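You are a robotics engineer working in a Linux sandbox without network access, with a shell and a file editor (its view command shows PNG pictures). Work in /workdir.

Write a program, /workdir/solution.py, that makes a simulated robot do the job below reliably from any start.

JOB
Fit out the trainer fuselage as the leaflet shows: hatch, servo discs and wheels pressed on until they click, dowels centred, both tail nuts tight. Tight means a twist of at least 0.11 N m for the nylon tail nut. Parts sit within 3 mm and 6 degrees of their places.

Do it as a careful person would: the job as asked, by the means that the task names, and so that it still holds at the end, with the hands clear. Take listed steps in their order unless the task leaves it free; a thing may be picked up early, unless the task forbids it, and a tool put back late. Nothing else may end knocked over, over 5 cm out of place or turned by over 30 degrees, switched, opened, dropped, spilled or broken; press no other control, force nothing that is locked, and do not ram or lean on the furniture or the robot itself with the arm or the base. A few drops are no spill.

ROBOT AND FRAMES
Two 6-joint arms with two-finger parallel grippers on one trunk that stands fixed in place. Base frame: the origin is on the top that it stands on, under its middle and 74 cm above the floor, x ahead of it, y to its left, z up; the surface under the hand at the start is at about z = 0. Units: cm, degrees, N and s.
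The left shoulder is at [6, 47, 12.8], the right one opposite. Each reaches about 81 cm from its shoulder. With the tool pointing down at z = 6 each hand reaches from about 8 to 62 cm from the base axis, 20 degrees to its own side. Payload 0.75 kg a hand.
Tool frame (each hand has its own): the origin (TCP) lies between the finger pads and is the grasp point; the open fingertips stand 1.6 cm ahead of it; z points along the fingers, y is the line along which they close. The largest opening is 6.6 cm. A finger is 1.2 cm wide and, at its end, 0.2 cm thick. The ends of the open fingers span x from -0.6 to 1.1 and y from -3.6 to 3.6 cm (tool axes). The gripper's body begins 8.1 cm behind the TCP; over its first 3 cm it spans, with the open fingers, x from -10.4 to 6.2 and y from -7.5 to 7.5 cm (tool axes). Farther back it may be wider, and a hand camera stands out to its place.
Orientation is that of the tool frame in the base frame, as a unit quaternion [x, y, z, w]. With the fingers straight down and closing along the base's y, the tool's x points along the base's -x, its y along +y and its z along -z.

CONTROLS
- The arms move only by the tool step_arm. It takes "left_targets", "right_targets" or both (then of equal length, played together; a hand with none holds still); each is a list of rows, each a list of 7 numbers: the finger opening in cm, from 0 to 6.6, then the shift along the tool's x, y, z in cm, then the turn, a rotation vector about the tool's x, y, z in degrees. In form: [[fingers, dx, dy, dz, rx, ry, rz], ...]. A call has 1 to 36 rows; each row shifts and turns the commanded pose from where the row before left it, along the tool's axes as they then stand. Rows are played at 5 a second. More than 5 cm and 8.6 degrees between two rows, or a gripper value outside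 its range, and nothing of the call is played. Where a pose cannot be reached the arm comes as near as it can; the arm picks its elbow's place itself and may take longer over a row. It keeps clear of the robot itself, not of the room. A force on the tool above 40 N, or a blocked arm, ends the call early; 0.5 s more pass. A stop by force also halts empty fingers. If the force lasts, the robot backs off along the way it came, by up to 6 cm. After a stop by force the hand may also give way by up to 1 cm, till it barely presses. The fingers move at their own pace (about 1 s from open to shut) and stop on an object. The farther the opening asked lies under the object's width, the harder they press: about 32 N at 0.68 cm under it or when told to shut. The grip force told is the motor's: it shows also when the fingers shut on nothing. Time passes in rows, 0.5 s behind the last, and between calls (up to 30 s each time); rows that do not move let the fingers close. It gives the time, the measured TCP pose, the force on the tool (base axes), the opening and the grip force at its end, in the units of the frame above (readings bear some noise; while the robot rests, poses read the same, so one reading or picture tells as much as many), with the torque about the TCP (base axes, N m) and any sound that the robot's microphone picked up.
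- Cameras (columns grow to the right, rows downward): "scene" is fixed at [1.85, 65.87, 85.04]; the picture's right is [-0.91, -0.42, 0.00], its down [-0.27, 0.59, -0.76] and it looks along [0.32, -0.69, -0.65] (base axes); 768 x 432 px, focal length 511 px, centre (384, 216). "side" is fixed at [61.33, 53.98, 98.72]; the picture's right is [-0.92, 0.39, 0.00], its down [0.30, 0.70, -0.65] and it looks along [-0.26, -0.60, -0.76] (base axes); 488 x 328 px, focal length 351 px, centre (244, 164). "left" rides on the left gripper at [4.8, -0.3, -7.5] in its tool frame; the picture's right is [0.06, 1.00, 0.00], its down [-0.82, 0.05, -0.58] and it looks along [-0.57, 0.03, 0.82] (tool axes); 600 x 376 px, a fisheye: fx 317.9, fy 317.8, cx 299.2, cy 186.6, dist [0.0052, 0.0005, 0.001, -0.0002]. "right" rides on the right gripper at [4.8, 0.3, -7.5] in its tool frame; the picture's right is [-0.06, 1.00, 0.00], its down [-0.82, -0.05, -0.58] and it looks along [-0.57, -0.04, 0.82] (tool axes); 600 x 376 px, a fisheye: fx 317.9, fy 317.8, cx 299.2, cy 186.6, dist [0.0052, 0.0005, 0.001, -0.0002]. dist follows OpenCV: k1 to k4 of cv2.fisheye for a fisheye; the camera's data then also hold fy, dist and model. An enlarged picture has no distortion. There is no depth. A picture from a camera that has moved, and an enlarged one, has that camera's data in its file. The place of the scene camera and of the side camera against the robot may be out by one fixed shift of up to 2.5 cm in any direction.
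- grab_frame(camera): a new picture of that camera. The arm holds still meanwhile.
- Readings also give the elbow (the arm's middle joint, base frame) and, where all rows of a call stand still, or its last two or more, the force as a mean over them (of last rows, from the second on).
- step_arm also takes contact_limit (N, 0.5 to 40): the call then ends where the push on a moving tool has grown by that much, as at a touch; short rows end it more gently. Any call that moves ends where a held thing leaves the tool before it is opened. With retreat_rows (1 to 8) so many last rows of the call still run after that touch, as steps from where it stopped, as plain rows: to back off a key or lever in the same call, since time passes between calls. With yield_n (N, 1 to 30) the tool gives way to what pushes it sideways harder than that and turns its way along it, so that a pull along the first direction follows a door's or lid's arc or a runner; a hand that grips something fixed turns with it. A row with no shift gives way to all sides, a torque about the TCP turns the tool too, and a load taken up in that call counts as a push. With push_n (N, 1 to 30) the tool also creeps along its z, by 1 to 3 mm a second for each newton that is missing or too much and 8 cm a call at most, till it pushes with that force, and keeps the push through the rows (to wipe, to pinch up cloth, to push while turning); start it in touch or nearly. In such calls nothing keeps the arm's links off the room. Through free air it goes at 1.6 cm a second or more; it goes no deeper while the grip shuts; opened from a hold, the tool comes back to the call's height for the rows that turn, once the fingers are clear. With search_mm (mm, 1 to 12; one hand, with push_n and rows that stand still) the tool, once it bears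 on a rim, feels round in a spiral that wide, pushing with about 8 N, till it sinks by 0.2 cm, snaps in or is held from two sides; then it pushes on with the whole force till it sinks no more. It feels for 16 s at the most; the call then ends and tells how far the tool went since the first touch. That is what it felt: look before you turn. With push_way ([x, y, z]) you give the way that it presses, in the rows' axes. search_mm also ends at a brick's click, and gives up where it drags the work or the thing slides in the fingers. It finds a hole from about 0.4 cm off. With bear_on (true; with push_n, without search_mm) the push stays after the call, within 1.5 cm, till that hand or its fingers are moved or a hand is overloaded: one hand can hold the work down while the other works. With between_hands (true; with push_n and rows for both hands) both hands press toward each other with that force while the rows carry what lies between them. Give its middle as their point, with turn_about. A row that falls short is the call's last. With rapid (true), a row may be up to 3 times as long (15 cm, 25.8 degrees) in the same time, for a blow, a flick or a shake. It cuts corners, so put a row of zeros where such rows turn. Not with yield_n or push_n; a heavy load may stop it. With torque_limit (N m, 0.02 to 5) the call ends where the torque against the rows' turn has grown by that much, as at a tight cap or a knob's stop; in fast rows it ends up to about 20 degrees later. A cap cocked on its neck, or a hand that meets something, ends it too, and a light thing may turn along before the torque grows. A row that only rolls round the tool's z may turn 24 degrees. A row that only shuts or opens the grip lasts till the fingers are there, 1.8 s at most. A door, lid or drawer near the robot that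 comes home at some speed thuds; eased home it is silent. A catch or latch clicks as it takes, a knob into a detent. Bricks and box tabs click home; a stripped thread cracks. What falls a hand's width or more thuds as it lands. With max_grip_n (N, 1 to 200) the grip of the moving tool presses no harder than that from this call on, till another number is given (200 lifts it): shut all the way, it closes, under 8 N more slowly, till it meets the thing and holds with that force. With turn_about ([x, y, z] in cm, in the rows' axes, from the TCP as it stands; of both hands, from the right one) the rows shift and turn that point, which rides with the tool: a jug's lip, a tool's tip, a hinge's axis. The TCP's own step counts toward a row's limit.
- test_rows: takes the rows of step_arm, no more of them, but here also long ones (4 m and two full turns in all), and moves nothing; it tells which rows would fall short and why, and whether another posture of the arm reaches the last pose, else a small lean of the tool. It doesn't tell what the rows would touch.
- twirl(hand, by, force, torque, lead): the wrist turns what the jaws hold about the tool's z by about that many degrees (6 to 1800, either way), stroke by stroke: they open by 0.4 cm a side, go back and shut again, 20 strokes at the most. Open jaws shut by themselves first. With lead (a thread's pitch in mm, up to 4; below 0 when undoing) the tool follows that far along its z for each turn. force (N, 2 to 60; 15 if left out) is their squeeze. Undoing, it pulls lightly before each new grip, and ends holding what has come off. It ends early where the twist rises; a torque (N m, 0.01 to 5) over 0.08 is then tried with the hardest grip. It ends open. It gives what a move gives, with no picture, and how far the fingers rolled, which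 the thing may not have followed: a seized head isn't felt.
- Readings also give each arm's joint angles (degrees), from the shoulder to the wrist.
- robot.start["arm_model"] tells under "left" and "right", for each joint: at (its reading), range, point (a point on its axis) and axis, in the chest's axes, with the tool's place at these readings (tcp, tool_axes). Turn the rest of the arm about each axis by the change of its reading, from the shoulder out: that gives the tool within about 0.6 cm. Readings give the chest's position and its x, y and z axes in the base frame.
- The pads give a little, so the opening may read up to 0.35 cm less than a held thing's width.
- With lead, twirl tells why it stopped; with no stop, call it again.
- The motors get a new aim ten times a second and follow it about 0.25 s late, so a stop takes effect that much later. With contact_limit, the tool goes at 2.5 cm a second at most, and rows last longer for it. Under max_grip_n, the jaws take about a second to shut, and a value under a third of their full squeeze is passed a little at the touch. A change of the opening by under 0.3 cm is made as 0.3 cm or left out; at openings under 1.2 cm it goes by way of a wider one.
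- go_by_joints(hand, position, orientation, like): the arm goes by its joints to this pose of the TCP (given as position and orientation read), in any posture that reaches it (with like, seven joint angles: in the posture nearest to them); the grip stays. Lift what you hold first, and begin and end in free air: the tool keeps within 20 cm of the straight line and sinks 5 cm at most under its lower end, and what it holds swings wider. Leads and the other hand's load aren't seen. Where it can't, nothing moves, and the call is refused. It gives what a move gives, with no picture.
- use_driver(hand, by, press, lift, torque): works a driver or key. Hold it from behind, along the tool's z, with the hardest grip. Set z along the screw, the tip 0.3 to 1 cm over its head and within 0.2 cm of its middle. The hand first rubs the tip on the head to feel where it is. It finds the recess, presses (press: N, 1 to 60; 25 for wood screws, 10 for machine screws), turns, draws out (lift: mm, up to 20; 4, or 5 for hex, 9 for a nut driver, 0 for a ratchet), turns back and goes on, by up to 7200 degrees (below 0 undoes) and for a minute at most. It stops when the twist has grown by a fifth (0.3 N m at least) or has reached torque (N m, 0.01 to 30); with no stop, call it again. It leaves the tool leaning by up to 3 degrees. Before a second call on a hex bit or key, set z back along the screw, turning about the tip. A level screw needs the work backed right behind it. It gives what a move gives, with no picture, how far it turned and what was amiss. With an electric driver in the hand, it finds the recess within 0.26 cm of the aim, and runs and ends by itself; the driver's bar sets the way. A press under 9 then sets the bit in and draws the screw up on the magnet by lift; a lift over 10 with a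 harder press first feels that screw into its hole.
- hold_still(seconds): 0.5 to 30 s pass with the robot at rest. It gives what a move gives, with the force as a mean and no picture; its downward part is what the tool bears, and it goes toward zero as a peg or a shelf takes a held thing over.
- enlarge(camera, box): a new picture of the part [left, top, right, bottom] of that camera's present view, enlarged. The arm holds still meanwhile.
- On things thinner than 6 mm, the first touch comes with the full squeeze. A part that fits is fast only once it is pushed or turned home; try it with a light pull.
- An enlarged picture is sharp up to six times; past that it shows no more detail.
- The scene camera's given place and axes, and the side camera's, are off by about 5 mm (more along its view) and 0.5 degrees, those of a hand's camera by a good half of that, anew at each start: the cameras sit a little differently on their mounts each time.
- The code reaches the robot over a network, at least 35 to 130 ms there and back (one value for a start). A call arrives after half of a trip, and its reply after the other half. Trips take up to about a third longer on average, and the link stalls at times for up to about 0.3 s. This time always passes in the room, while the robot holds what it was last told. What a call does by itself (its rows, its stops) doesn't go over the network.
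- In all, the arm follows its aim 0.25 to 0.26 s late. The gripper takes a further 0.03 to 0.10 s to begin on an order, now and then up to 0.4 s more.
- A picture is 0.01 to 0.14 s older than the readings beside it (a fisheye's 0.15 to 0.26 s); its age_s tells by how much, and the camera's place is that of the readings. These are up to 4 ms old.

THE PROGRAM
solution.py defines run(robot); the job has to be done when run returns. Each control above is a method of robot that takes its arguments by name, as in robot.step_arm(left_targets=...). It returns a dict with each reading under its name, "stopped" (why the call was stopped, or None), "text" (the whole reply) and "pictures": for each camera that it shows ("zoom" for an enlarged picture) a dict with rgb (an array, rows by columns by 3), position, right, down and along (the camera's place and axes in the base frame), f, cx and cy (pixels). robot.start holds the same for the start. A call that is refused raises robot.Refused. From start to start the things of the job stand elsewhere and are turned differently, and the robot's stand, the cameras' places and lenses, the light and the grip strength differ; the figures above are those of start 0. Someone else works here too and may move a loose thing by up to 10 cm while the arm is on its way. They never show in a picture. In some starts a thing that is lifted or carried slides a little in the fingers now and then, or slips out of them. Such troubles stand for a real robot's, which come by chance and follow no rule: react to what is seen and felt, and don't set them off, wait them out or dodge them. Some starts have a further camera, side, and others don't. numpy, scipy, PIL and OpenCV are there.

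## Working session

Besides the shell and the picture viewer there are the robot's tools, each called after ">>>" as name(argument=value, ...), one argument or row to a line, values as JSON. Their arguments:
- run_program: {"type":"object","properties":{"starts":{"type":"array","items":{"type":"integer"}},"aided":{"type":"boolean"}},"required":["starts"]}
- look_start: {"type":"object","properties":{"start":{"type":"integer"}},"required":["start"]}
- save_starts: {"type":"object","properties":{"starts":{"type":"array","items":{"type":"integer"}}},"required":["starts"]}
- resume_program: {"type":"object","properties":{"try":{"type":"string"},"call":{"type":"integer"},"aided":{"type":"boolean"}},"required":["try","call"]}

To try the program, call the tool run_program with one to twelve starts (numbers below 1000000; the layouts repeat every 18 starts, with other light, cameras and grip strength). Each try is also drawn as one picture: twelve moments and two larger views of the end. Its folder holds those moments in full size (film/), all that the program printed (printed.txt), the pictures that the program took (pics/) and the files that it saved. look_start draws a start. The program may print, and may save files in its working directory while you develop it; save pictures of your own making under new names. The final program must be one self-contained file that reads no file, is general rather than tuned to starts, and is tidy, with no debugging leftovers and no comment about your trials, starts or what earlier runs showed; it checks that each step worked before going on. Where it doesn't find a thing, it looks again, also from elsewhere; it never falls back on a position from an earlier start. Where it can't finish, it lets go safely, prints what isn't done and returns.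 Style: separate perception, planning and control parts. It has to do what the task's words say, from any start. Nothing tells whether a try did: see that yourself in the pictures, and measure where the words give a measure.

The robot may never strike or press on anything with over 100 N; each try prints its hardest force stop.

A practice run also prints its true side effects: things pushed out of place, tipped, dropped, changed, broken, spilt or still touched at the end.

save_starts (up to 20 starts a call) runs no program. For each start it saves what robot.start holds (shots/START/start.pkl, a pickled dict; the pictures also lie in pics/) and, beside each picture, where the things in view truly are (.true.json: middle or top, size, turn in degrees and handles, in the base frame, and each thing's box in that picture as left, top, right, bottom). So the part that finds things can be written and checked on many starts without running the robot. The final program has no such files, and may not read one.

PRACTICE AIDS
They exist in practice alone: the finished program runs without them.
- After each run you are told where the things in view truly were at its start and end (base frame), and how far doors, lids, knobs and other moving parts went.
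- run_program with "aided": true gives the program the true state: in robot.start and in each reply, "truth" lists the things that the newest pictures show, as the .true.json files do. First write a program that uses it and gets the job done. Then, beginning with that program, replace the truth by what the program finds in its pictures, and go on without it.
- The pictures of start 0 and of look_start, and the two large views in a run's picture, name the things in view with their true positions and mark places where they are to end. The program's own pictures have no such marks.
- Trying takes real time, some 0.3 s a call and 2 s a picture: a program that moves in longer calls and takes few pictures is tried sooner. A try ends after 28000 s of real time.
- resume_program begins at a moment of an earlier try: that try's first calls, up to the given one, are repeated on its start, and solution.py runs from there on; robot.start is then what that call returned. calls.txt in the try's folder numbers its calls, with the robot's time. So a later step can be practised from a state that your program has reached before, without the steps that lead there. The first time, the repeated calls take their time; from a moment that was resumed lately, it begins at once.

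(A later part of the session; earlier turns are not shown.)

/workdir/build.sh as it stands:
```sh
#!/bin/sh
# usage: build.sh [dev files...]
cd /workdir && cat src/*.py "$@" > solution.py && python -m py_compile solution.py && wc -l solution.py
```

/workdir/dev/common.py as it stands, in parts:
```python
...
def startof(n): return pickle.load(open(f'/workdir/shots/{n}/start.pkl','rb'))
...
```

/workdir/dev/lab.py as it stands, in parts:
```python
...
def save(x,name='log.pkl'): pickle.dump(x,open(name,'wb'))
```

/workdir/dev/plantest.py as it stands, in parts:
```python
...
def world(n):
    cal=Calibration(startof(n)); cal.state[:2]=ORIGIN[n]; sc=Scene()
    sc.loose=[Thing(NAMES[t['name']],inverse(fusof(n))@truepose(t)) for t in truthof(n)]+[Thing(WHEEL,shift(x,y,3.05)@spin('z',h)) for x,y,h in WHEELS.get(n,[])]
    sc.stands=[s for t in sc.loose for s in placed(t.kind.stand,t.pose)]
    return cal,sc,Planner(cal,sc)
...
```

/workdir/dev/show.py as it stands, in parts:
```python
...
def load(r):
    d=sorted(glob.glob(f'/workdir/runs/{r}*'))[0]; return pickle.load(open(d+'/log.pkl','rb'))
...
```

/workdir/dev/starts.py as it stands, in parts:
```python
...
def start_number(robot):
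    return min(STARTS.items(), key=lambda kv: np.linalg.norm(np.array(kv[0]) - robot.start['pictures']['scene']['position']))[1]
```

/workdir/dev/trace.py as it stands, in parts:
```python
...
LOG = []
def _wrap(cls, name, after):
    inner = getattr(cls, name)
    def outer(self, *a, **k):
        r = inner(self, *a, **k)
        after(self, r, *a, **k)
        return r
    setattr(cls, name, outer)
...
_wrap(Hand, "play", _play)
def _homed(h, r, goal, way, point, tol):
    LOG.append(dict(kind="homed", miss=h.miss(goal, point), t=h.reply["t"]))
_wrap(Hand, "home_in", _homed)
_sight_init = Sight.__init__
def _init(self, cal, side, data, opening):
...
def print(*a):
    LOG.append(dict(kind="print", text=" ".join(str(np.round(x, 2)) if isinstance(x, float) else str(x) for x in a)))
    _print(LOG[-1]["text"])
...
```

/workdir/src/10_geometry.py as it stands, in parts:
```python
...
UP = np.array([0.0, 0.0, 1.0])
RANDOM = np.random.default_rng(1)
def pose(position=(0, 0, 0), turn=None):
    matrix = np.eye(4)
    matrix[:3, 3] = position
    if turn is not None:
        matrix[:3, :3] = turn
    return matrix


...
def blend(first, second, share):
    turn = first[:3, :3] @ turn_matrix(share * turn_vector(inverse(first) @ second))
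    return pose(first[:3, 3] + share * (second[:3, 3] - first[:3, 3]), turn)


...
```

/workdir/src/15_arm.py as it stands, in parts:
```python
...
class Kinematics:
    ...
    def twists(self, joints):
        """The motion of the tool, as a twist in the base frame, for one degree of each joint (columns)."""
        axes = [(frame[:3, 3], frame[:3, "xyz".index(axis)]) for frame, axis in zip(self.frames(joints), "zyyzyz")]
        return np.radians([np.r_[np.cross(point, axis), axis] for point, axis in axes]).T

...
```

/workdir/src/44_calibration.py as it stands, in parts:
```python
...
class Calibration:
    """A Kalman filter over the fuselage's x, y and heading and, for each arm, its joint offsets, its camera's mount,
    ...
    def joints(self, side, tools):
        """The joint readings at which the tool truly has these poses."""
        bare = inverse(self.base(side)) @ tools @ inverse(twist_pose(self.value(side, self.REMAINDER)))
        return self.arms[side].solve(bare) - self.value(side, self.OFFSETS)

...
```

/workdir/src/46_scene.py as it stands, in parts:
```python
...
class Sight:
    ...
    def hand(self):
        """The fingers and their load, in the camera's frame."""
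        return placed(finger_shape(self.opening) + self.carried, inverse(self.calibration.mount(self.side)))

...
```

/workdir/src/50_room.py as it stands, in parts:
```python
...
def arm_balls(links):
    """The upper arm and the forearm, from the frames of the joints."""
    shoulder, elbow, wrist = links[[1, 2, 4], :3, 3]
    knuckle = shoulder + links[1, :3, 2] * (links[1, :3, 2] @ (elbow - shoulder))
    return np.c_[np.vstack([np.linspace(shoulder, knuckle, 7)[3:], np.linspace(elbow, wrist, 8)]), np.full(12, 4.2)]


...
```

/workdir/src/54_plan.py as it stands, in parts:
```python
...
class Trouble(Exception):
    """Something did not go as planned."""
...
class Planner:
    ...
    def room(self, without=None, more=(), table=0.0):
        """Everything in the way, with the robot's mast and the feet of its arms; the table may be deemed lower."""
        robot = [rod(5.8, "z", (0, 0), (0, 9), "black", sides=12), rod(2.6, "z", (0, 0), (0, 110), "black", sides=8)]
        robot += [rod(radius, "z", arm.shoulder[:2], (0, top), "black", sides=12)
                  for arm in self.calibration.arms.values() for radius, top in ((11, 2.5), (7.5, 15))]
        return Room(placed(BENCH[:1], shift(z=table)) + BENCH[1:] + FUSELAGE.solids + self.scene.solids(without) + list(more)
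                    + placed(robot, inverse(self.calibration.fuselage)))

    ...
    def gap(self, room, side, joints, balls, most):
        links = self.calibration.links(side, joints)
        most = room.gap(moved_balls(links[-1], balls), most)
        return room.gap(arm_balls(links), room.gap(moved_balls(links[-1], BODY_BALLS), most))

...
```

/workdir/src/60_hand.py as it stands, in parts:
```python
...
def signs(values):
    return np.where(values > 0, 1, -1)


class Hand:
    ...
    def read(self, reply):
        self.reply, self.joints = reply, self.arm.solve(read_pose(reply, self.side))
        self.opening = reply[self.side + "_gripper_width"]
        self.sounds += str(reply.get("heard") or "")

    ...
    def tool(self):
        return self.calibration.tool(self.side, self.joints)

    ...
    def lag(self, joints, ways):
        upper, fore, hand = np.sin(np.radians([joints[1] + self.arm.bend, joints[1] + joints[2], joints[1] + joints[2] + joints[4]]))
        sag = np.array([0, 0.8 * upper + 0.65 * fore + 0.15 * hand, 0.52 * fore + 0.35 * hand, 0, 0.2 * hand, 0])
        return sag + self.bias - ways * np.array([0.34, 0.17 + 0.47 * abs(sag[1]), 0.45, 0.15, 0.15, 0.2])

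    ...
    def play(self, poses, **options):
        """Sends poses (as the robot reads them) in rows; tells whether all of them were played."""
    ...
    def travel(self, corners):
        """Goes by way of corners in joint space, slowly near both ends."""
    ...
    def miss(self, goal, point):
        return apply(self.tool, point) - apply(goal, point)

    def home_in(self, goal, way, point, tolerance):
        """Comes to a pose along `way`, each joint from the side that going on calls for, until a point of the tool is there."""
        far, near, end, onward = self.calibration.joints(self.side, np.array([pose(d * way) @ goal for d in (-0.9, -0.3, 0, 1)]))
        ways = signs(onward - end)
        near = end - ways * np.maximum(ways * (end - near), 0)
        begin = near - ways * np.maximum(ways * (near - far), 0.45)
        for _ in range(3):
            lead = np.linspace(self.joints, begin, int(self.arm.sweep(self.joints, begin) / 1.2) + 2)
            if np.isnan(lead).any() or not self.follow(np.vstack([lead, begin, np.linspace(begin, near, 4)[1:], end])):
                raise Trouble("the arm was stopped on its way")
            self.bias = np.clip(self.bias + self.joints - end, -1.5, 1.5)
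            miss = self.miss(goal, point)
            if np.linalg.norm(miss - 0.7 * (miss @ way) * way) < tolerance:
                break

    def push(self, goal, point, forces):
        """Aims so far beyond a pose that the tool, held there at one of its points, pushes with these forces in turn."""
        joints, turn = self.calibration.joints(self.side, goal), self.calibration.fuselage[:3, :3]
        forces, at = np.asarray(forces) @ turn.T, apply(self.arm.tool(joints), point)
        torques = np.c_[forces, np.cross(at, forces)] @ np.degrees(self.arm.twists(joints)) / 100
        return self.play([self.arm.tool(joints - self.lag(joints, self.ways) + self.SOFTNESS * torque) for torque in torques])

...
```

View /workdir/v/a.png

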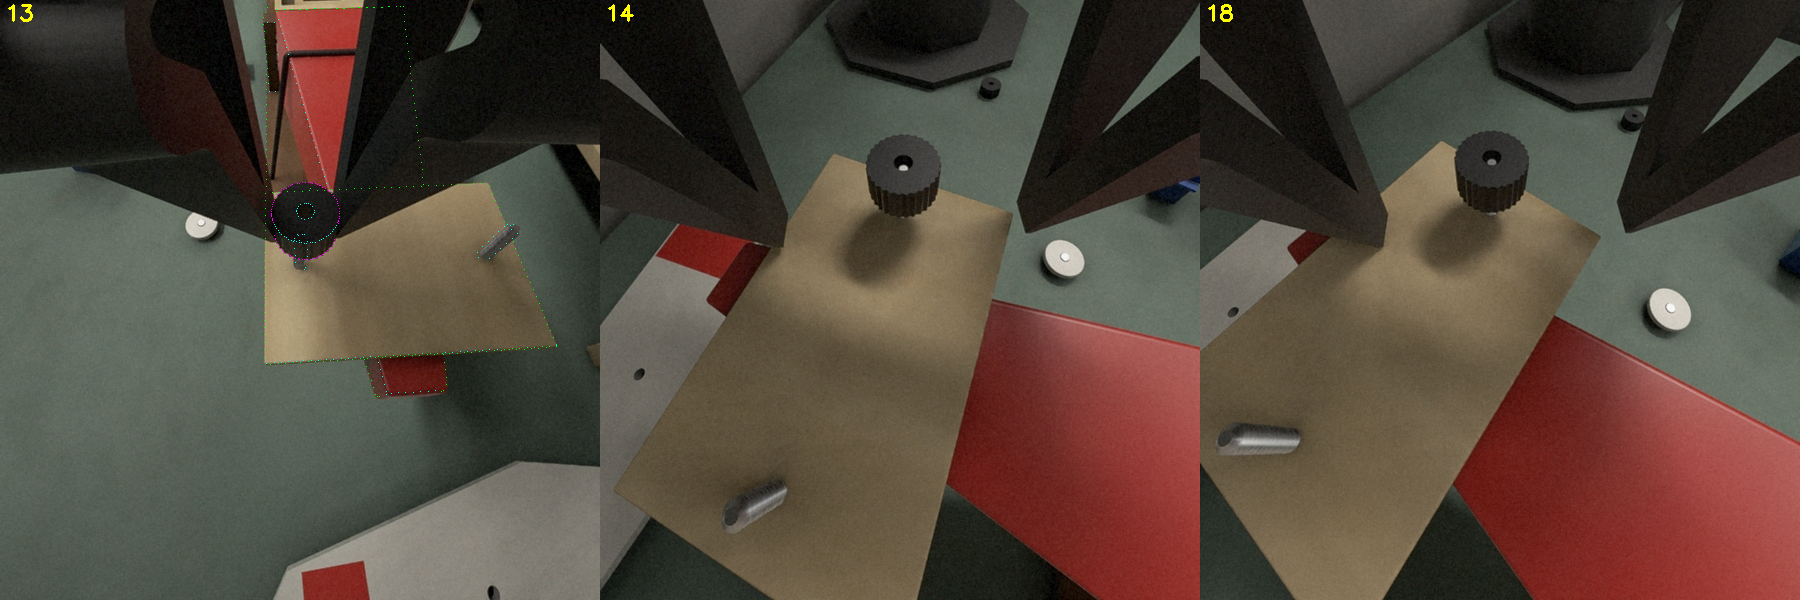

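```bash
cd /workdir && python - <<'E'
import pickle
L=pickle.load(open('/workdir/runs/020_start3/log.pkl','rb'))
for l in L:
    if l['kind']=='call': r=l['reply']; print(r['fingers rolled'],r['strokes'],r['right_position'],r['right_moment'],[k for k in r if not k.startswith(('left','right','chest'))])
E
cat > dev/x2.py <<'E'
TIME_LIMIT = 500
def experiment(robot):
    n = start_number(robot)
    cal = Calibration(robot.start); hand = Hand(robot, cal, "right"); arm = hand.arm
    q0 = np.array({2: [45, 15, 85, 10, 70, 30], 3: [10, -10, 110, -10, 85, -20], 5: [60, 30, 55, 15, 85, 40]}[n], float)
    hand.travel([hand.joints, q0]); out = []
    def by_joints(q):
        hand.command = T = arm.tool(q)
        hand.read(robot.go_by_joints(hand="right", position=T[:3, 3].tolist(), orientation=Rotation.from_matrix(T[:3, :3]).as_quat().tolist()))
    def rec(name, q): out.append((name, q.copy(), hand.joints.copy(), hand.reply["t"], hand.reply["right_force"], hand.reply["right_moment"]))
    s = np.array([1, -1, 1, 1, -1, 1.0]); ramp = np.r_[np.arange(1, 15), np.arange(13, -1, -1)] * 0.12
    for name in "ABC":
        by_joints(q0 - 2 * s); by_joints(q0 - 0.7 * s); by_joints(q0); rec(name, q0)
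        for d in ramp:
            q = q0 + d * s
            if name == "A": by_joints(q)
            elif name == "B": hand.play([arm.tool(q)])
            else: hand.play([arm.tool(q - [0, 0, 0, 0, 0, 3]), arm.tool(q)])
            rec(name, q)
    for name, steps in (("D", [-1.6, -1.6, -1.2, -0.8, -0.4, 0, 0]), ("E", [-1.6, -1.6, -1.6, -1.4, -1.2, -1.0, -0.8, -0.6, -0.4, -0.2, 0, 0]), ("F", [-2, -2, -2, -1, 0, 0, 0]), ("G", None)):
        for k in range(10):
            q = q0 + RANDOM.normal(0, 0.2, 6)
            if steps: hand.play([arm.tool(q + d * s) for d in steps])
            else: by_joints(q - 1.6 * s); by_joints(q)
            rec(name, q)
    pickle.dump(out, open("fine.pkl", "wb"))
E
./build.sh dev/trace.py dev/starts.py dev/x2.py; OMP_NUM_THREADS=1 python - <<'E'
exec(open('/workdir/dev/common.py').read())
a=Calibration(startof(2)).arms['right']
for q in ([45, 15, 85, 10, 70, 30],[10, -10, 110, -10, 85, -20],[60, 30, 55, 15, 85, 40]): print(a.tool(np.array(q,float))[:3,3])
E
```

```text
221.0 4 [35.8, -37.62, 15.18] [0.02, -0.02, 0.05] ['stopped', 'text', 't', 'fingers rolled', 'strokes']
151.0 4 [35.8, -37.59, 15.0] [-0.03, -0.06, -0.03] ['stopped', 'text', 't', 'fingers rolled', 'strokes']
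3.0 3 [35.85, -37.51, 15.15] [0.03, -0.02, 0.04] ['stopped', 'text', 't', 'fingers rolled', 'strokes']
2.0 2 [36.1, -37.66, 15.07] [0.04, 0.0, 0.08] ['stopped', 'text', 't', 'fingers rolled', 'strokes']
121.0 3 [35.68, -37.27, 15.11] [-0.01, 0.07, 0.02] ['stopped', 'text', 't', 'fingers rolled', 'strokes']
1808 solution.py
[ 36.63 -11.76  15.63]
[ 34.67 -45.45  18.56]
[28.27  1.87 19.42]
```

```bash
cd /workdir && sed -i 's/2: \[45, 15, 85, 10, 70, 30\]/2: [45, 12, 80, 10, 75, 30]/; s/3: \[10, -10, 110/3: [10, -11, 106/' dev/x2.py && ./build.sh dev/trace.py dev/starts.py dev/x2.py
```

```text
1808 solution.py
```

>>> run_program(
  starts=[2,3,5],
)

```text
start 2: the program ran to its end; ended at 169 s after 145 calls; force stops 0; side effects: none; picture: runs/021_start2/film.png
truly, at the start (base frame, cm): fuel tank middle [33.4, 33.2, 1.9], turned -94.0 degrees; receiver pack middle [21.8, -8.0, 1.4], turned -72.0 degrees; radio receiver middle [29.2, -11.6, 0.9], turned -88.0 degrees; tray servo middle [21.1, -15.1, 2.1], turned -91.0 degrees; tray servo middle [26.7, -32.4, 2.1], turned -85.0 degrees; tray servo middle [21.8, -19.6, 2.1], turned -68.0 degrees; wing dowel middle [24.8, 5.2, 1.9], turned -111.0 degrees; wing dowel middle [23.6, 2.2, 1.9], turned -111.0 degrees; tailplane middle [33.6, -52.2, 2.1], turned -93.0 degrees; tail fin middle [49.5, 24.4, 5.6], turned -80.0 degrees; tank hatch middle [19.3, 16.2, 1.1], turned -106.0 degrees; servo disc middle [30.0, -16.5, 0.5], turned -72.0 degrees; servo disc middle [29.3, -20.9, 0.5], turned -91.0 degrees; servo disc middle [33.7, -31.0, 0.5], turned -97.0 degrees; nylon tail nut middle [15.6, -21.7, 0.6], turned -109.0 degrees; nylon tail nut middle [12.3, -26.0, 0.6], turned -55.0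 degrees
truly, at the end (base frame, cm): fuel tank middle [33.4, 33.2, 1.9], turned -94.0 degrees; receiver pack middle [21.8, -8.0, 1.4], turned -72.0 degrees; radio receiver middle [29.2, -11.6, 0.9], turned -88.0 degrees; tray servo middle [21.1, -15.1, 2.1], turned -91.0 degrees; tray servo middle [26.7, -32.4, 2.1], turned -85.0 degrees; tray servo middle [21.8, -19.6, 2.1], turned -68.0 degrees; wing dowel middle [24.8, 5.2, 1.9], turned -111.0 degrees; wing dowel middle [23.6, 2.2, 1.9], turned -111.0 degrees; tailplane middle [33.6, -52.2, 2.1], turned -93.0 degrees; tail fin middle [49.5, 24.4, 5.6], turned -80.0 degrees; tank hatch middle [19.3, 16.2, 1.1], turned -106.0 degrees; servo disc middle [30.0, -16.5, 0.5], turned -72.0 degrees; servo disc middle [29.3, -20.9, 0.5], turned -91.0 degrees; servo disc middle [33.7, -31.0, 0.5], turned -97.0 degrees; nylon tail nut middle [15.6, -21.7, 0.6], turned -109.0 degrees; nylon tail nut middle [12.3, -26.0, 0.6], turned -55.0 degrees
real 166 cpu 1

start 3: the program ran to its end; ended at 179 s after 145 calls; force stops 0; side effects: none; picture: runs/021_start3/film.png
truly, at the start (base frame, cm): fuel tank middle [21.5, 33.7, 1.9], turned -82.0 degrees; receiver pack middle [22.4, -8.5, 1.4], turned -89.0 degrees; radio receiver middle [29.1, -11.8, 0.9], turned -85.0 degrees; tray servo middle [15.3, -11.1, 2.1], turned -92.0 degrees; tray servo middle [19.1, -23.2, 2.1], turned -103.0 degrees; tray servo middle [21.7, -18.5, 2.1], turned -90.0 degrees; wing dowel middle [22.6, 2.3, 1.9], turned -86.0 degrees; wing dowel middle [22.9, -0.9, 1.9], turned -86.0 degrees; tailplane middle [46.7, -48.3, 2.1], turned -86.0 degrees; tail fin middle [38.2, 37.1, 5.6], turned -56.0 degrees;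 tank hatch middle [27.6, 16.2, 1.1], turned -91.0 degrees; servo disc middle [21.9, -13.0, 0.5], turned -96.0 degrees; servo disc middle [28.9, -17.7, 0.5], turned -86.0 degrees; servo disc middle [28.6, -29.7, 0.5], turned -107.0 degrees; nylon tail nut middle [8.7, -23.3, 0.6], turned -93.0 degrees; nylon tail nut middle [14.5, -37.9, 0.6], turned -118.0 degrees
truly, at the end (base frame, cm): fuel tank middle [21.5, 33.7, 1.9], turned -82.0 degrees; receiver pack middle [22.4, -8.5, 1.4], turned -89.0 degrees; radio receiver middle [29.1, -11.8, 0.9], turned -85.0 degrees; tray servo middle [15.3, -11.1, 2.1], turned -92.0 degrees; tray servo middle [19.1, -23.2, 2.1], turned -103.0 degrees; tray servo middle [21.7, -18.5, 2.1], turned -90.0 degrees; wing dowel middle [22.6, 2.3, 1.9], turned -86.0 degrees; wing dowel middle [22.9, -0.9, 1.9], turned -86.0 degrees; tailplane middle [46.7, -48.3, 2.1], turned -86.0 degrees; tail fin middle [38.2, 37.1, 5.6], turned -56.0 degrees; tank hatch middle [27.6, 16.2, 1.1], turned -91.0 degrees; servo disc middle [21.9, -13.0, 0.5], turned -96.0 degrees; servo disc middle [28.9, -17.7, 0.5], turned -86.0 degrees; servo disc middle [28.6, -29.7, 0.5], turned -107.0 degrees; nylon tail nut middle [8.7, -23.3, 0.6], turned -93.0 degrees; nylon tail nut middle [14.5, -37.9, 0.6], turned -118.0 degrees
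real 174 cpu 1

start 5: the program ran to its end; ended at 166 s after 145 calls; force stops 0; side effects: none; picture: runs/021_start5/film.png
truly, at the start (base frame, cm): fuel tank middle [33.4, 28.2, 1.9], turned -104.0 degrees; receiver pack middle [23.6, -14.4, 1.4], turned -74.0 degrees; radio receiver middle [32.0, -6.6, 0.9], turned -90.0 degrees; tray servo middle [26.2, -22.4, 2.1], turned -62.0 degrees; tray servo middle [25.2, -28.9, 2.1], turned -89.0 degrees; tray servo middle [34.9, -39.5, 2.1], turned -116.0 degrees; wing dowel middle [32.4, 0.5, 1.9], turned -90.0 degrees; wing dowel middle [32.5, -2.7, 1.9], turned -90.0 degrees; tailplane middle [28.6, -52.2, 2.1], turned -88.0 degrees; tail fin middle [57.8, 25.6, 5.6], turned -93.0 degrees; tank hatch middle [31.0, 12.9, 1.1], turned -103.0 degrees; servo disc middle [32.7, -19.7, 0.5], turned -78.0 degrees; servo disc middle [34.8, -24.4, 0.5], turned -100.0 degrees; servo disc middle [33.1, -34.3, 0.5], turned -89.0 degrees; nylon tail nut middle [18.8, -34.2, 0.6], turned -85.0 degrees; nylon tail nut middle [22.9, -37.5, 0.6], turned -80.0 degrees
truly, at the end (base frame, cm): fuel tank middle [33.4, 28.2, 1.9], turned -104.0 degrees; receiver pack middle [23.6, -14.4, 1.4], turned -74.0 degrees; radio receiver middle [32.0, -6.6, 0.9], turned -90.0 degrees; tray servo middle [26.2, -22.4, 2.1], turned -62.0 degrees; tray servo middle [25.2, -28.9, 2.1], turned -89.0 degrees; tray servo middle [34.9, -39.5, 2.1], turned -116.0 degrees; wing dowel middle [32.4, 0.5, 1.9], turned -90.0 degrees; wing dowel middle [32.5, -2.7, 1.9], turned -90.0 degrees; tailplane middle [28.6, -52.2, 2.1], turned -88.0 degrees; tail fin middle [57.8, 25.6, 5.6], turned -93.0 degrees; tank hatch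 middle [31.0, 12.9, 1.1], turned -103.0 degrees; servo disc middle [32.7, -19.7, 0.5], turned -78.0 degrees; servo disc middle [34.8, -24.4, 0.5], turned -100.0 degrees; servo disc middle [33.1, -34.3, 0.5], turned -89.0 degrees; nylon tail nut middle [18.8, -34.2, 0.6], turned -85.0 degrees; nylon tail nut middle [22.9, -37.5, 0.6], turned -80.0 degrees
real 156 cpu 1
```

```bash
cd /workdir && cat > /tmp/f.py <<'E'
exec(open('/workdir/dev/common.py').read())
import matplotlib; matplotlib.use('Agg'); import matplotlib.pyplot as plt
fig,ax=plt.subplots(3,6,figsize=(18,9))
for r,n in enumerate((2,3,5)):
    D=pickle.load(open(f'/workdir/runs/021_start{n}/fine.pkl','rb')); a=Calibration(startof(n)).arms['right']
    for name in 'ABC':
        Q=np.array([d[1] for d in D if d[0]==name]); J=np.array([d[2] for d in D if d[0]==name])
        for j in range(6): ax[r,j].plot(Q[:,j]-Q[0,j],J[:,j]-Q[0,j],'.-',label=name)
    for name in 'DEFG':
        Q=np.array([d[1] for d in D if d[0]==name]); J=np.array([d[2] for d in D if d[0]==name]); t=np.array([d[3] for d in D if d[0]==name])
        E=np.array([a.tool(j)[:3,3]-a.tool(q)[:3,3] for q,j in zip(Q,J)])
        print(n,name,(J-Q).mean(0),(J-Q).std(0),'tip sd',E.std(0),'dt %.1f'%np.diff(t).mean())
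ax[0,0].legend(); plt.tight_layout(); plt.savefig('/workdir/v/a.png',dpi=80)
E
OMP_NUM_THREADS=1 python /tmp/f.py
```

```text
Traceback (most recent call last):
  File "/tmp/f.py", line 2, in <module>
    import matplotlib; matplotlib.use('Agg'); import matplotlib.pyplot as plt
    ^^^^^^^^^^^^^^^^^
ModuleNotFoundError: No module named 'matplotlib'
```

View /workdir/v/a.png

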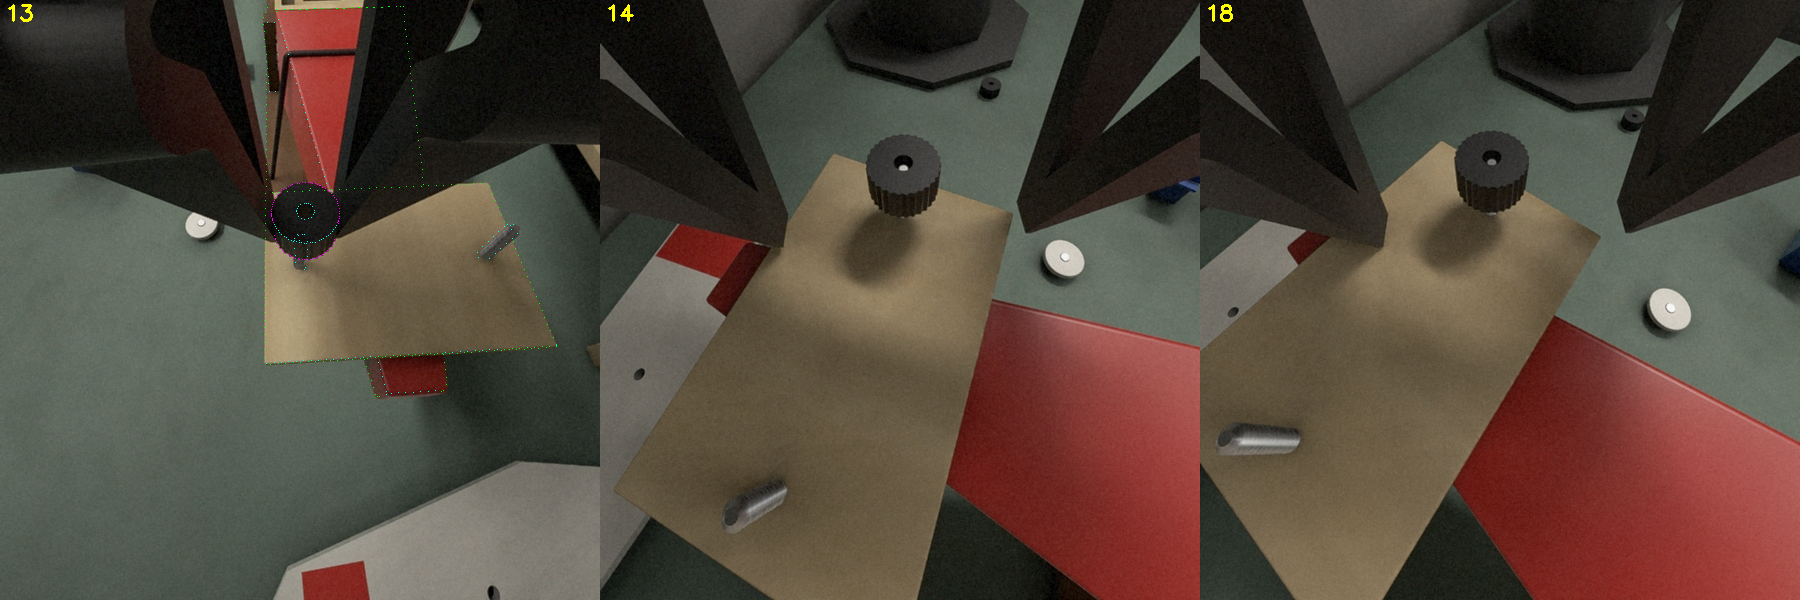

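```bash
cd /workdir && cat > /tmp/f.py <<'E'
exec(open('/workdir/dev/common.py').read())
img=np.full((690,1380,3),255,np.uint8)
for r,n in enumerate((2,3,5)):
    D=pickle.load(open(f'/workdir/runs/021_start{n}/fine.pkl','rb')); a=Calibration(startof(n)).arms['right']
    for name,col in zip('ABC',((255,0,0),(0,160,0),(0,0,255))):
        Q=np.array([d[1] for d in D if d[0]==name]); J=np.array([d[2] for d in D if d[0]==name]); J0=[d[2] for d in D][0]
        for j in range(6):
            s=np.sign(Q[1,j]-Q[0,j]); P=np.c_[230*j+20+110*s*(Q[:,j]-Q[0,j]),230*r+205-110*s*(J[:,j]-J0[j])].astype(np.int32)
            cv2.polylines(img,[P],False,col,1,cv2.LINE_AA); [cv2.circle(img,tuple(map(int,p)),2,col,-1) for p in P]
    for name in 'DEFG':
        Q=np.array([d[1] for d in D if d[0]==name]); J=np.array([d[2] for d in D if d[0]==name]); t=np.array([d[3] for d in D if d[0]==name])
        E=np.array([a.tool(j)[:3,3]-a.tool(q)[:3,3] for q,j in zip(Q,J)])
        print(n,name,(J-Q).mean(0),(J-Q).std(0),'tip sd',E.std(0),'dt %.1f'%np.diff(t).mean())
Image.fromarray(img).save('/workdir/v/a.png')
E
OMP_NUM_THREADS=1 python /tmp/f.py
```

```text
2 D [-0.31  1.58  0.26 -0.21  0.17 -0.36] [0.1  0.13 0.19 0.15 0.17 0.13] tip sd [0.06 0.04 0.06] dt 2.0
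2 E [-0.27  1.82  0.02 -0.25  0.19 -0.29] [0.06 0.19 0.27 0.13 0.22 0.17] tip sd [0.04 0.1  0.08] dt 3.0
2 F [-0.11  1.92 -0.21 -0.12  0.3  -0.12] [0.12 0.2  0.38 0.1  0.33 0.17] tip sd [0.07 0.06 0.1 ] dt 2.0
2 G [-0.19  1.77 -0.02 -0.24  0.36 -0.34] [0.03 0.09 0.12 0.07 0.15 0.19] tip sd [0.01 0.02 0.02] dt 1.6
3 D [-0.42  1.11  0.08  0.06  0.13 -0.29] [0.07 0.1  0.14 0.09 0.13 0.12] tip sd [0.05 0.05 0.04] dt 2.0
3 E [-0.49  1.12  0.14 -0.07  0.14 -0.36] [0.09 0.12 0.16 0.1  0.18 0.13] tip sd [0.04 0.04 0.05] dt 3.0
3 F [-0.71  1.16  0.12 -0.02  0.18 -0.66] [0.08 0.12 0.12 0.12 0.11 0.12] tip sd [0.03 0.03 0.02] dt 2.0
3 G [-0.33  1.09  0.08 -0.1   0.21 -0.37] [0.1  0.07 0.07 0.13 0.12 0.11] tip sd [0.02 0.02 0.02] dt 1.8
5 D [-0.34  2.02  0.07 -0.3   0.14 -0.18] [0.11 0.17 0.35 0.14 0.24 0.14] tip sd [0.06 0.05 0.08] dt 2.0
5 E [-0.34  1.95  0.1  -0.31  0.17 -0.13] [0.04 0.15 0.33 0.09 0.29 0.1 ] tip sd [0.03 0.03 0.08] dt 3.0
5 F [-0.2   2.   -0.18 -0.34  0.47 -0.11] [0.06 0.26 0.43 0.15 0.27 0.14] tip sd [0.07 0.06 0.07] dt 2.0
5 G [-0.21  2.08 -0.03 -0.39  0.28 -0.24] [0.07 0.12 0.25 0.14 0.17 0.14] tip sd [0.03 0.03 0.07] dt 1.6
```

View /workdir/v/a.png

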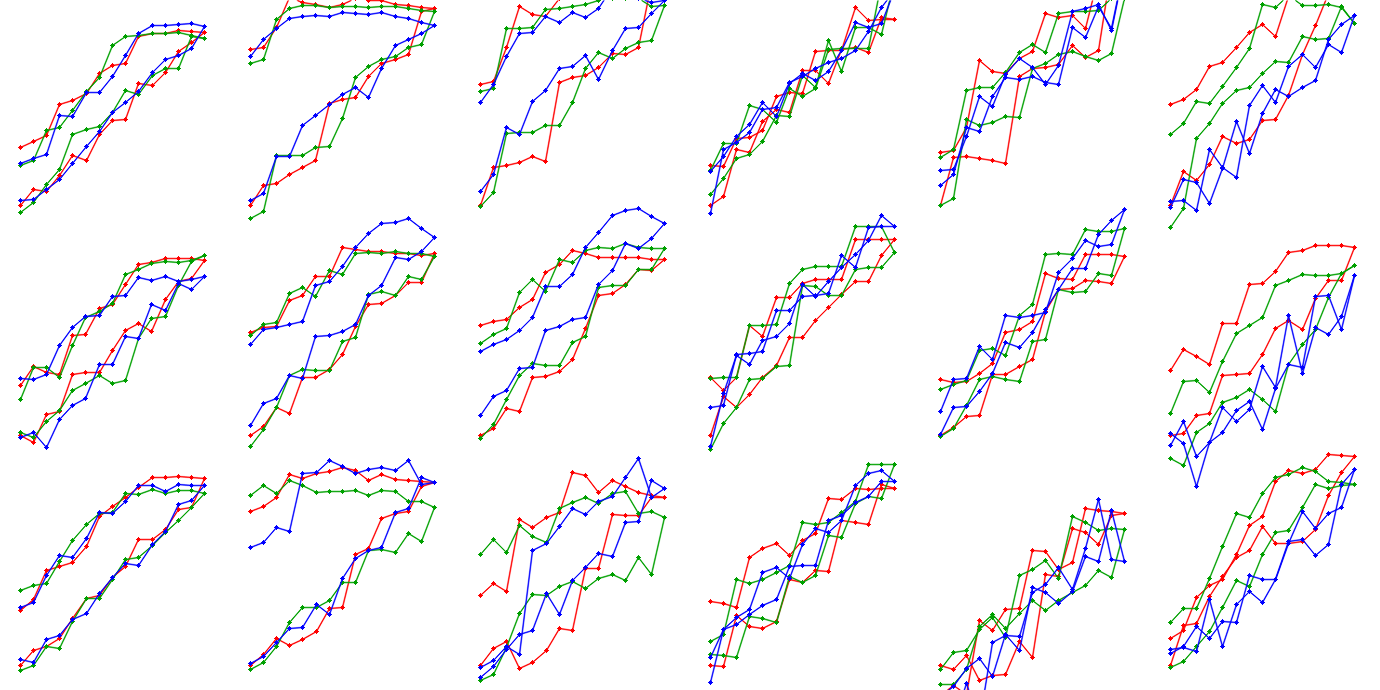

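```bash
cd /workdir && cat > /tmp/f.py <<'E'
exec(open('/workdir/dev/show.py').read().split("if __name__")[0])
n=2; L=[l for l in load(f'021_start{n}') if l['kind']=='play'][1:15]; a=Calibration(startof(n)).arms['right']
for l in L:
    r=l['reply']; q=np.array(r['right_joint angles'])[[0,1,3,4,5,6]]; print(q-l['aim'], l['joints']-l['aim'], a.tool(l['joints'])[:3,3]-a.tool(l['aim'])[:3,3], r['right_orientation'], r['chest position'])
for n in (2,3,5):
    D=pickle.load(open(f'/workdir/runs/021_start{n}/fine.pkl','rb'))
    for name in 'ABC':
        d=[x for x in D if x[0]==name][1:15]; E=np.array([a.tool(x[2])[:3,3]-a.tool(x[1])[:3,3] for x in d]); print(n,name,E.std(0),end=' ')
    print()
E
OMP_NUM_THREADS=1 python /tmp/f.py
```

```text
[-0.22  1.92 -0.12 -0.32  0.52 -0.42] [-0.25  1.91 -0.07 -0.26  0.52 -0.5 ] [ 0.27 -0.13 -1.57] [-0.118, 0.985, 0.124, 0.023] [-0.01, -0.03, 12.79]
[-0.24  1.54  0.36 -0.14 -0.06 -0.04] [-0.21  1.52  0.35 -0.2  -0.08  0.01] [ 0.24 -0.1  -1.45] [-0.113, 0.985, 0.129, 0.026] [-0.01, -0.03, 12.79]
[-0.16  1.66  0.24 -0.26  0.16  0.04] [-0.19  1.64  0.24 -0.28  0.1   0.03] [ 0.25 -0.1  -1.5 ] [-0.113, 0.985, 0.129, 0.025] [-0.01, -0.03, 12.79]
[ 0.02  1.78  0.12 -0.38  0.28  0.12] [ 0.01  1.76  0.12 -0.29  0.2   0.09] [ 0.14  0.02 -1.53] [-0.114, 0.985, 0.13, 0.024] [-0.01, -0.03, 12.79]
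[-0.1  1.8  0.  -0.1  0.3  0.1] [-0.07  1.81  0.06 -0.17  0.26  0.09] [ 0.17  0.01 -1.53] [-0.113, 0.985, 0.132, 0.023] [-0.01, -0.03, 12.79]
[-0.22  1.92 -0.12 -0.22  0.42 -0.02] [-0.16  1.91 -0.06 -0.3   0.39 -0.  ] [ 0.26 -0.05 -1.57] [-0.113, 0.985, 0.132, 0.023] [-0.01, -0.03, 12.79]
[-0.14  1.74  0.06 -0.04  0.04 -0.04] [-0.15  1.78  0.03 -0.04  0.07  0.01] [ 0.24  0.05 -1.48] [-0.112, 0.984, 0.137, 0.024] [-0.01, -0.03, 12.79]
[-0.06  1.56  0.14 -0.26  0.16 -0.06] [-0.07  1.53  0.22 -0.27  0.14 -0.  ] [ 0.16 -0.04 -1.4 ] [-0.113, 0.984, 0.137, 0.025] [-0.01, -0.03, 12.79]
[-0.18  1.58  0.22  0.02  0.28 -0.18] [-0.23  1.55  0.25  0.03  0.17 -0.14] [ 0.17 -0.07 -1.42] [-0.112, 0.984, 0.14, 0.023] [-0.01, -0.03, 12.79]
[-0.2  1.6  0.1 -0.2  0.3 -0.2] [-0.17  1.61  0.08 -0.37  0.27 -0.02] [ 0.26 -0.1  -1.39] [-0.112, 0.984, 0.139, 0.025] [-0.01, -0.03, 12.79]
[-0.22  1.72  0.08 -0.02  0.42 -0.22] [-0.23  1.7   0.04 -0.08  0.43 -0.16] [ 0.2  -0.09 -1.44] [-0.112, 0.983, 0.141, 0.022] [-0.01, -0.03, 12.79]
[-0.34  1.74  0.06 -0.14  0.54 -0.34] [-0.35  1.73 -0.03 -0.21  0.59 -0.28] [ 0.29 -0.19 -1.45] [-0.112, 0.983, 0.141, 0.022] [-0.01, -0.03, 12.79]
[-0.26  1.86 -0.06 -0.26  0.66 -0.26] [-0.18  1.83 -0.12 -0.39  0.65 -0.1 ] [ 0.24 -0.12 -1.49] [-0.112, 0.983, 0.141, 0.022] [-0.01, -0.03, 12.79]
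[-0.28  1.68  0.12 -0.08  0.28 -0.38] [-0.32  1.65  0.07 -0.02  0.26 -0.38] [ 0.28 -0.08 -1.4 ] [-0.112, 0.983, 0.147, 0.023] [-0.01, -0.03, 12.79]
2 A [0.04 0.03 0.02] 2 B [0.05 0.06 0.06] 2 C [0.06 0.04 0.03] 
3 A [0.02 0.04 0.03] 3 B [0.03 0.04 0.01] 3 C [0.03 0.04 0.01] 
5 A [0.03 0.02 0.04] 5 B [0.04 0.04 0.06] 5 C [0.04 0.04 0.05] 
```

```bash
cd /workdir && python - <<'E'
s=open('src/60_hand.py').read()
a=s.index('    def home_in('); b=s.index('    def push(')
s=s[:a]+'''    def creep(self, goal, way, before, trust=0.6, rows=2, rate=0.4):
        """One step of an approach along `way`, on which every joint keeps turning one way; its lag is learned meanwhile."""
        near, end, onward = self.calibration.joints(self.side, np.array([pose(d * way) @ goal for d in (-before, 0, 1)]))
        ways, start = signs(onward - end), self.joints
        aim = near if before < 0.3 else end - ways * np.maximum(ways * (end - near), rate * before)
        if np.isnan(aim + onward).any():
            raise Trouble("out of reach")
        self.ways, first = ways if trust else signs(aim - start), self.command
        last = self.arm.tool(aim - self.lag(aim, self.ways))
        if rows == 0:
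            self.command = last
            self.read(self.robot.go_by_joints(hand=self.side, position=self.command[:3, 3].tolist(),
                                          orientation=Rotation.from_matrix(self.command[:3, :3]).as_quat().tolist()))
        elif not self.play([blend(first, last, (n + 1) / rows) for n in range(rows)]):
            raise Trouble("the arm was stopped on its way")
        told = (self.ways * (self.joints - start) > 0.08) | (self.ways * (aim - self.joints) > 0)
        self.bias = np.clip(self.bias + (trust or 0.7) * told * (self.joints - aim), -1.5, 1.5)

'''+s[b:]
open('src/60_hand.py','w').write(s)
s=open('dev/trace.py').read()
a=s.index('def _homed'); b=s.index('_sight_init =')
s=s[:a]+'''def _homed(h, r, goal, way, before, *a, **k):
    LOG.append(dict(kind="homed", miss=h.miss(pose(-before * way) @ goal, (0.3, 0, 1.6)), t=h.reply["t"]))
_wrap(Hand, "creep", _homed)
'''+s[b:]
open('dev/trace.py','w').write(s)
E
cat > dev/x2.py <<'E'
TIME_LIMIT = 500
def experiment(robot):
    n = start_number(robot)
    cal = Calibration(robot.start); hand = Hand(robot, cal, "right"); arm = hand.arm
    way = {2: -UP, 3: np.array([0, -1., 0])}[n]; out = []
    for k in range(7):
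        q0 = np.array([RANDOM.uniform(15, 55), RANDOM.uniform(-5, 15), 0, RANDOM.uniform(-25, 25), RANDOM.uniform(65, 100), RANDOM.uniform(-60, 60)]); q0[2] = 85 - 1.1 * q0[1]
        goal = cal.tool("right", q0); goal[2, 3] = 20; bias = hand.bias.copy()
        for rows in (0, 1, 2, 4):
            hand.bias = bias.copy()
            hand.travel([hand.joints, cal.joints("right", pose(-2.5 * way) @ goal)]); m = []
            for before, trust in ((1.7, 0), (1.15, 1), (0.65, 0.7), (0.25, 0.5), (-0.15, 0.5)):
                hand.creep(goal, way, before, trust, rows); m.append(hand.miss(pose(-before * way) @ goal, (0, 0, 1.6)))
            out.append((rows, m))
    pickle.dump(out, open("fine.pkl", "wb"))
    for rows in (0, 1, 2, 4):
        M = np.array([m for r, m in out if r == rows]); print(rows, np.sqrt((M[:, 3:] ** 2).mean(0)).ravel(), np.linalg.norm(np.cross(M[:, -1], way), axis=1))
E
./build.sh dev/trace.py dev/starts.py dev/x2.py
```

```text
1802 solution.py
```

>>> run_program(
  starts=[2,3],
)

```text
start 2: the program ran to its end; ended at 188 s after 169 calls; force stops 0; side effects: none; picture: runs/022_start2/film.png
truly, at the start (base frame, cm): fuel tank middle [33.4, 33.2, 1.9], turned -94.0 degrees; receiver pack middle [21.8, -8.0, 1.4], turned -72.0 degrees; radio receiver middle [29.2, -11.6, 0.9], turned -88.0 degrees; tray servo middle [21.1, -15.1, 2.1], turned -91.0 degrees; tray servo middle [26.7, -32.4, 2.1], turned -85.0 degrees; tray servo middle [21.8, -19.6, 2.1], turned -68.0 degrees; wing dowel middle [24.8, 5.2, 1.9], turned -111.0 degrees; wing dowel middle [23.6, 2.2, 1.9], turned -111.0 degrees; tailplane middle [33.6, -52.2, 2.1], turned -93.0 degrees; tail fin middle [49.5, 24.4, 5.6], turned -80.0 degrees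; tank hatch middle [19.3, 16.2, 1.1], turned -106.0 degrees; servo disc middle [30.0, -16.5, 0.5], turned -72.0 degrees; servo disc middle [29.3, -20.9, 0.5], turned -91.0 degrees; servo disc middle [33.7, -31.0, 0.5], turned -97.0 degrees; nylon tail nut middle [15.6, -21.7, 0.6], turned -109.0 degrees; nylon tail nut middle [12.3, -26.0, 0.6], turned -55.0 degrees
truly, at the end (base frame, cm): fuel tank middle [33.4, 33.2, 1.9], turned -94.0 degrees; receiver pack middle [21.8, -8.0, 1.4], turned -72.0 degrees; radio receiver middle [29.2, -11.6, 0.9], turned -88.0 degrees; tray servo middle [21.1, -15.1, 2.1], turned -91.0 degrees; tray servo middle [26.7, -32.4, 2.1], turned -85.0 degrees; tray servo middle [21.8, -19.6, 2.1], turned -68.0 degrees; wing dowel middle [24.8, 5.2, 1.9], turned -111.0 degrees; wing dowel middle [23.6, 2.2, 1.9], turned -111.0 degrees; tailplane middle [33.6, -52.2, 2.1], turned -93.0 degrees; tail fin middle [49.5, 24.4, 5.6], turned -80.0 degrees; tank hatch middle [19.3, 16.2, 1.1], turned -106.0 degrees; servo disc middle [30.0, -16.5, 0.5], turned -72.0 degrees; servo disc middle [29.3, -20.9, 0.5], turned -91.0 degrees; servo disc middle [33.7, -31.0, 0.5], turned -97.0 degrees; nylon tail nut middle [15.6, -21.7, 0.6], turned -109.0 degrees; nylon tail nut middle [12.3, -26.0, 0.6], turned -55.0 degrees
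0 [0.07 0.06 0.09 0.06 0.05 0.06] [0.07 0.07 0.06 0.09 0.07 0.05 0.1 ]
1 [0.07 0.09 0.07 0.08 0.07 0.05] [0.18 0.13 0.03 0.11 0.09 0.12 0.04]
2 [0.04 0.07 0.09 0.1  0.07 0.07] [0.16 0.09 0.06 0.07 0.24 0.08 0.04]
4 [0.07 0.06 0.08 0.04 0.11 0.09] [0.08 0.1  0.08 0.03 0.26 0.09 0.08]
real 206 cpu 2

start 3: the program ran to its end; ended at 205 s after 169 calls; force stops 0; side effects: none; picture: runs/022_start3/film.png
truly, at the start (base frame, cm): fuel tank middle [21.5, 33.7, 1.9], turned -82.0 degrees; receiver pack middle [22.4, -8.5, 1.4], turned -89.0 degrees; radio receiver middle [29.1, -11.8, 0.9], turned -85.0 degrees; tray servo middle [15.3, -11.1, 2.1], turned -92.0 degrees; tray servo middle [19.1, -23.2, 2.1], turned -103.0 degrees; tray servo middle [21.7, -18.5, 2.1], turned -90.0 degrees; wing dowel middle [22.6, 2.3, 1.9], turned -86.0 degrees; wing dowel middle [22.9, -0.9, 1.9], turned -86.0 degrees; tailplane middle [46.7, -48.3, 2.1], turned -86.0 degrees; tail fin middle [38.2, 37.1, 5.6], turned -56.0 degrees; tank hatch middle [27.6, 16.2, 1.1], turned -91.0 degrees; servo disc middle [21.9, -13.0, 0.5], turned -96.0 degrees; servo disc middle [28.9, -17.7, 0.5], turned -86.0 degrees; servo disc middle [28.6, -29.7, 0.5], turned -107.0 degrees; nylon tail nut middle [8.7, -23.3, 0.6], turned -93.0 degrees; nylon tail nut middle [14.5, -37.9, 0.6], turned -118.0 degrees
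truly, at the end (base frame, cm): fuel tank middle [21.5, 33.7, 1.9], turned -82.0 degrees; receiver pack middle [22.4, -8.5, 1.4], turned -89.0 degrees; radio receiver middle [29.1, -11.8, 0.9], turned -85.0 degrees; tray servo middle [15.3, -11.1, 2.1], turned -92.0 degrees; tray servo middle [19.1, -23.2, 2.1], turned -103.0 degrees; tray servo middle [21.7, -18.5, 2.1], turned -90.0 degrees; wing dowel middle [22.6, 2.3, 1.9], turned -86.0 degrees; wing dowel middle [22.9, -0.9, 1.9], turned -86.0 degrees; tailplane middle [46.7, -48.3, 2.1], turned -86.0 degrees; tail fin middle [38.2, 37.1, 5.6], turned -56.0 degrees; tank hatch middle [27.6, 16.2, 1.1], turned -91.0 degrees; servo disc middle [21.9, -13.0, 0.5], turned -96.0 degrees; servo disc middle [28.9, -17.7, 0.5], turned -86.0 degrees; servo disc middle [28.6, -29.7, 0.5], turned -107.0 degrees; nylon tail nut middle [8.7, -23.3, 0.6], turned -93.0 degrees; nylon tail nut middle [14.5, -37.9, 0.6], turned -118.0 degrees
0 [0.04 0.04 0.05 0.03 0.02 0.04] [0.03 0.05 0.06 0.04 0.03 0.07 0.05]
1 [0.06 0.03 0.06 0.06 0.08 0.04] [0.03 0.03 0.05 0.04 0.11 0.08 0.1 ]
2 [0.07 0.05 0.05 0.04 0.04 0.05] [0.09 0.02 0.02 0.08 0.08 0.07 0.04]
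4 [0.06 0.07 0.04 0.06 0.07 0.04] [0.1  0.03 0.03 0.06 0.08 0.09 0.09]
real 223 cpu 2
```

```bash
cd /workdir && cat > dev/stiff.py <<'E'
exec(open('/workdir/dev/plantest.py').read().split("if __name__")[0]); exec(open('/workdir/dev/show.py').read().split("if __name__")[0].split('\n',1)[1])
X=[];Y=[]
for run in sys.argv[1:]:
    L=[l for l in load(run) if l['kind']=='play']; cal=Calibration(startof(2)); rec=[]
    for l in L:
        side=l['side']; arm=cal.arms[side]; r=l['reply']; q=l['joints']; T=arm.tool(q); tw=arm.twists(q)/np.radians(1)
        F=np.array(r[side+'_force']); M=np.array(r[side+'_moment'])*100+np.cross(T[:3,3],F)
        rec.append((q,q-l['aim'],tw.T@np.r_[F,M]/100,l['ok']))
    for a,b in zip(rec,rec[1:]):
        if a[3] and b[3] and np.abs(a[0]-b[0]).max()<8: X.append(b[1]-a[1]); Y.append(b[2]-a[2])
X,Y=np.array(X),np.array(Y)
for j in range(6):
    k=np.argsort(-np.abs(Y[:,j]))[:12]; print(j,'%.2f'%(X[k,j]@Y[k,j]/(Y[k,j]@Y[k,j])),X[k,j]/Y[k,j],Y[k,j][[0,-1]])
L=load('020_start13'); l=L[50]; cal,sc,pl=world(13); cal.state=[s for s in L if s['kind']=='sight'][-1]['state']; print(l['joints'],l['reply']['right_joint angles'],l['reply']['right_elbow'])
links=cal.links('right',l['joints']); print(arm_balls(links)[:6], pl.room().gap(arm_balls(links),9))
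E
OMP_NUM_THREADS=1 python dev/stiff.py 020_start2 020_start5 020_start14; ls runs/020_start13/film | tail -3
```

```text
0 0.62 [0.63 0.65 0.9  0.71 0.23 0.79 0.55 0.12 0.28 0.38 0.13 0.03] [-8.92  1.01]
1 0.25 [0.23 0.26 0.3  0.3  0.23 0.26 0.17 0.14 0.34 0.09 0.29 0.19] [12.16 -4.34]
2 0.22 [ 0.22  0.25  0.33  0.16  0.25  0.14 -0.03  0.46  0.36  0.08  0.15  0.21] [ 8.52 -3.36]
3 1.04 [1.08 0.96 1.36 1.14 0.95 1.42 0.17 1.57 1.2  0.73 0.97 0.14] [ 4.24 -0.57]
4 0.28 [-0.08  0.49  0.31  0.23  0.34  0.6   0.45 -0.1  -0.05  0.12  0.84  1.33] [4.19 1.53]
5 1.17 [0.07 1.95 0.16 2.8  1.54 0.06 2.4  4.62 2.85 0.32 2.47 4.07] [0.57 0.12]
[ 27.01 -28.7  143.   -17.95  55.54  63.21] [26.9, -28.7, 0.0, 143.0, -17.9, 55.5, 63.1] [-2.2, -51.19, 42.02]
[[-67.62  40.36  26.05   4.2 ]
 [-68.71  42.48  30.45   4.2 ]
 [-69.79  44.59  34.85   4.2 ]
 [-70.88  46.71  39.24   4.2 ]
 [-68.45  42.07  42.07   4.2 ]
 [-66.64  38.61  40.31   4.2 ]] 1.4171778816262046
09_93s.png
10_99s.png
11_103s.png
```

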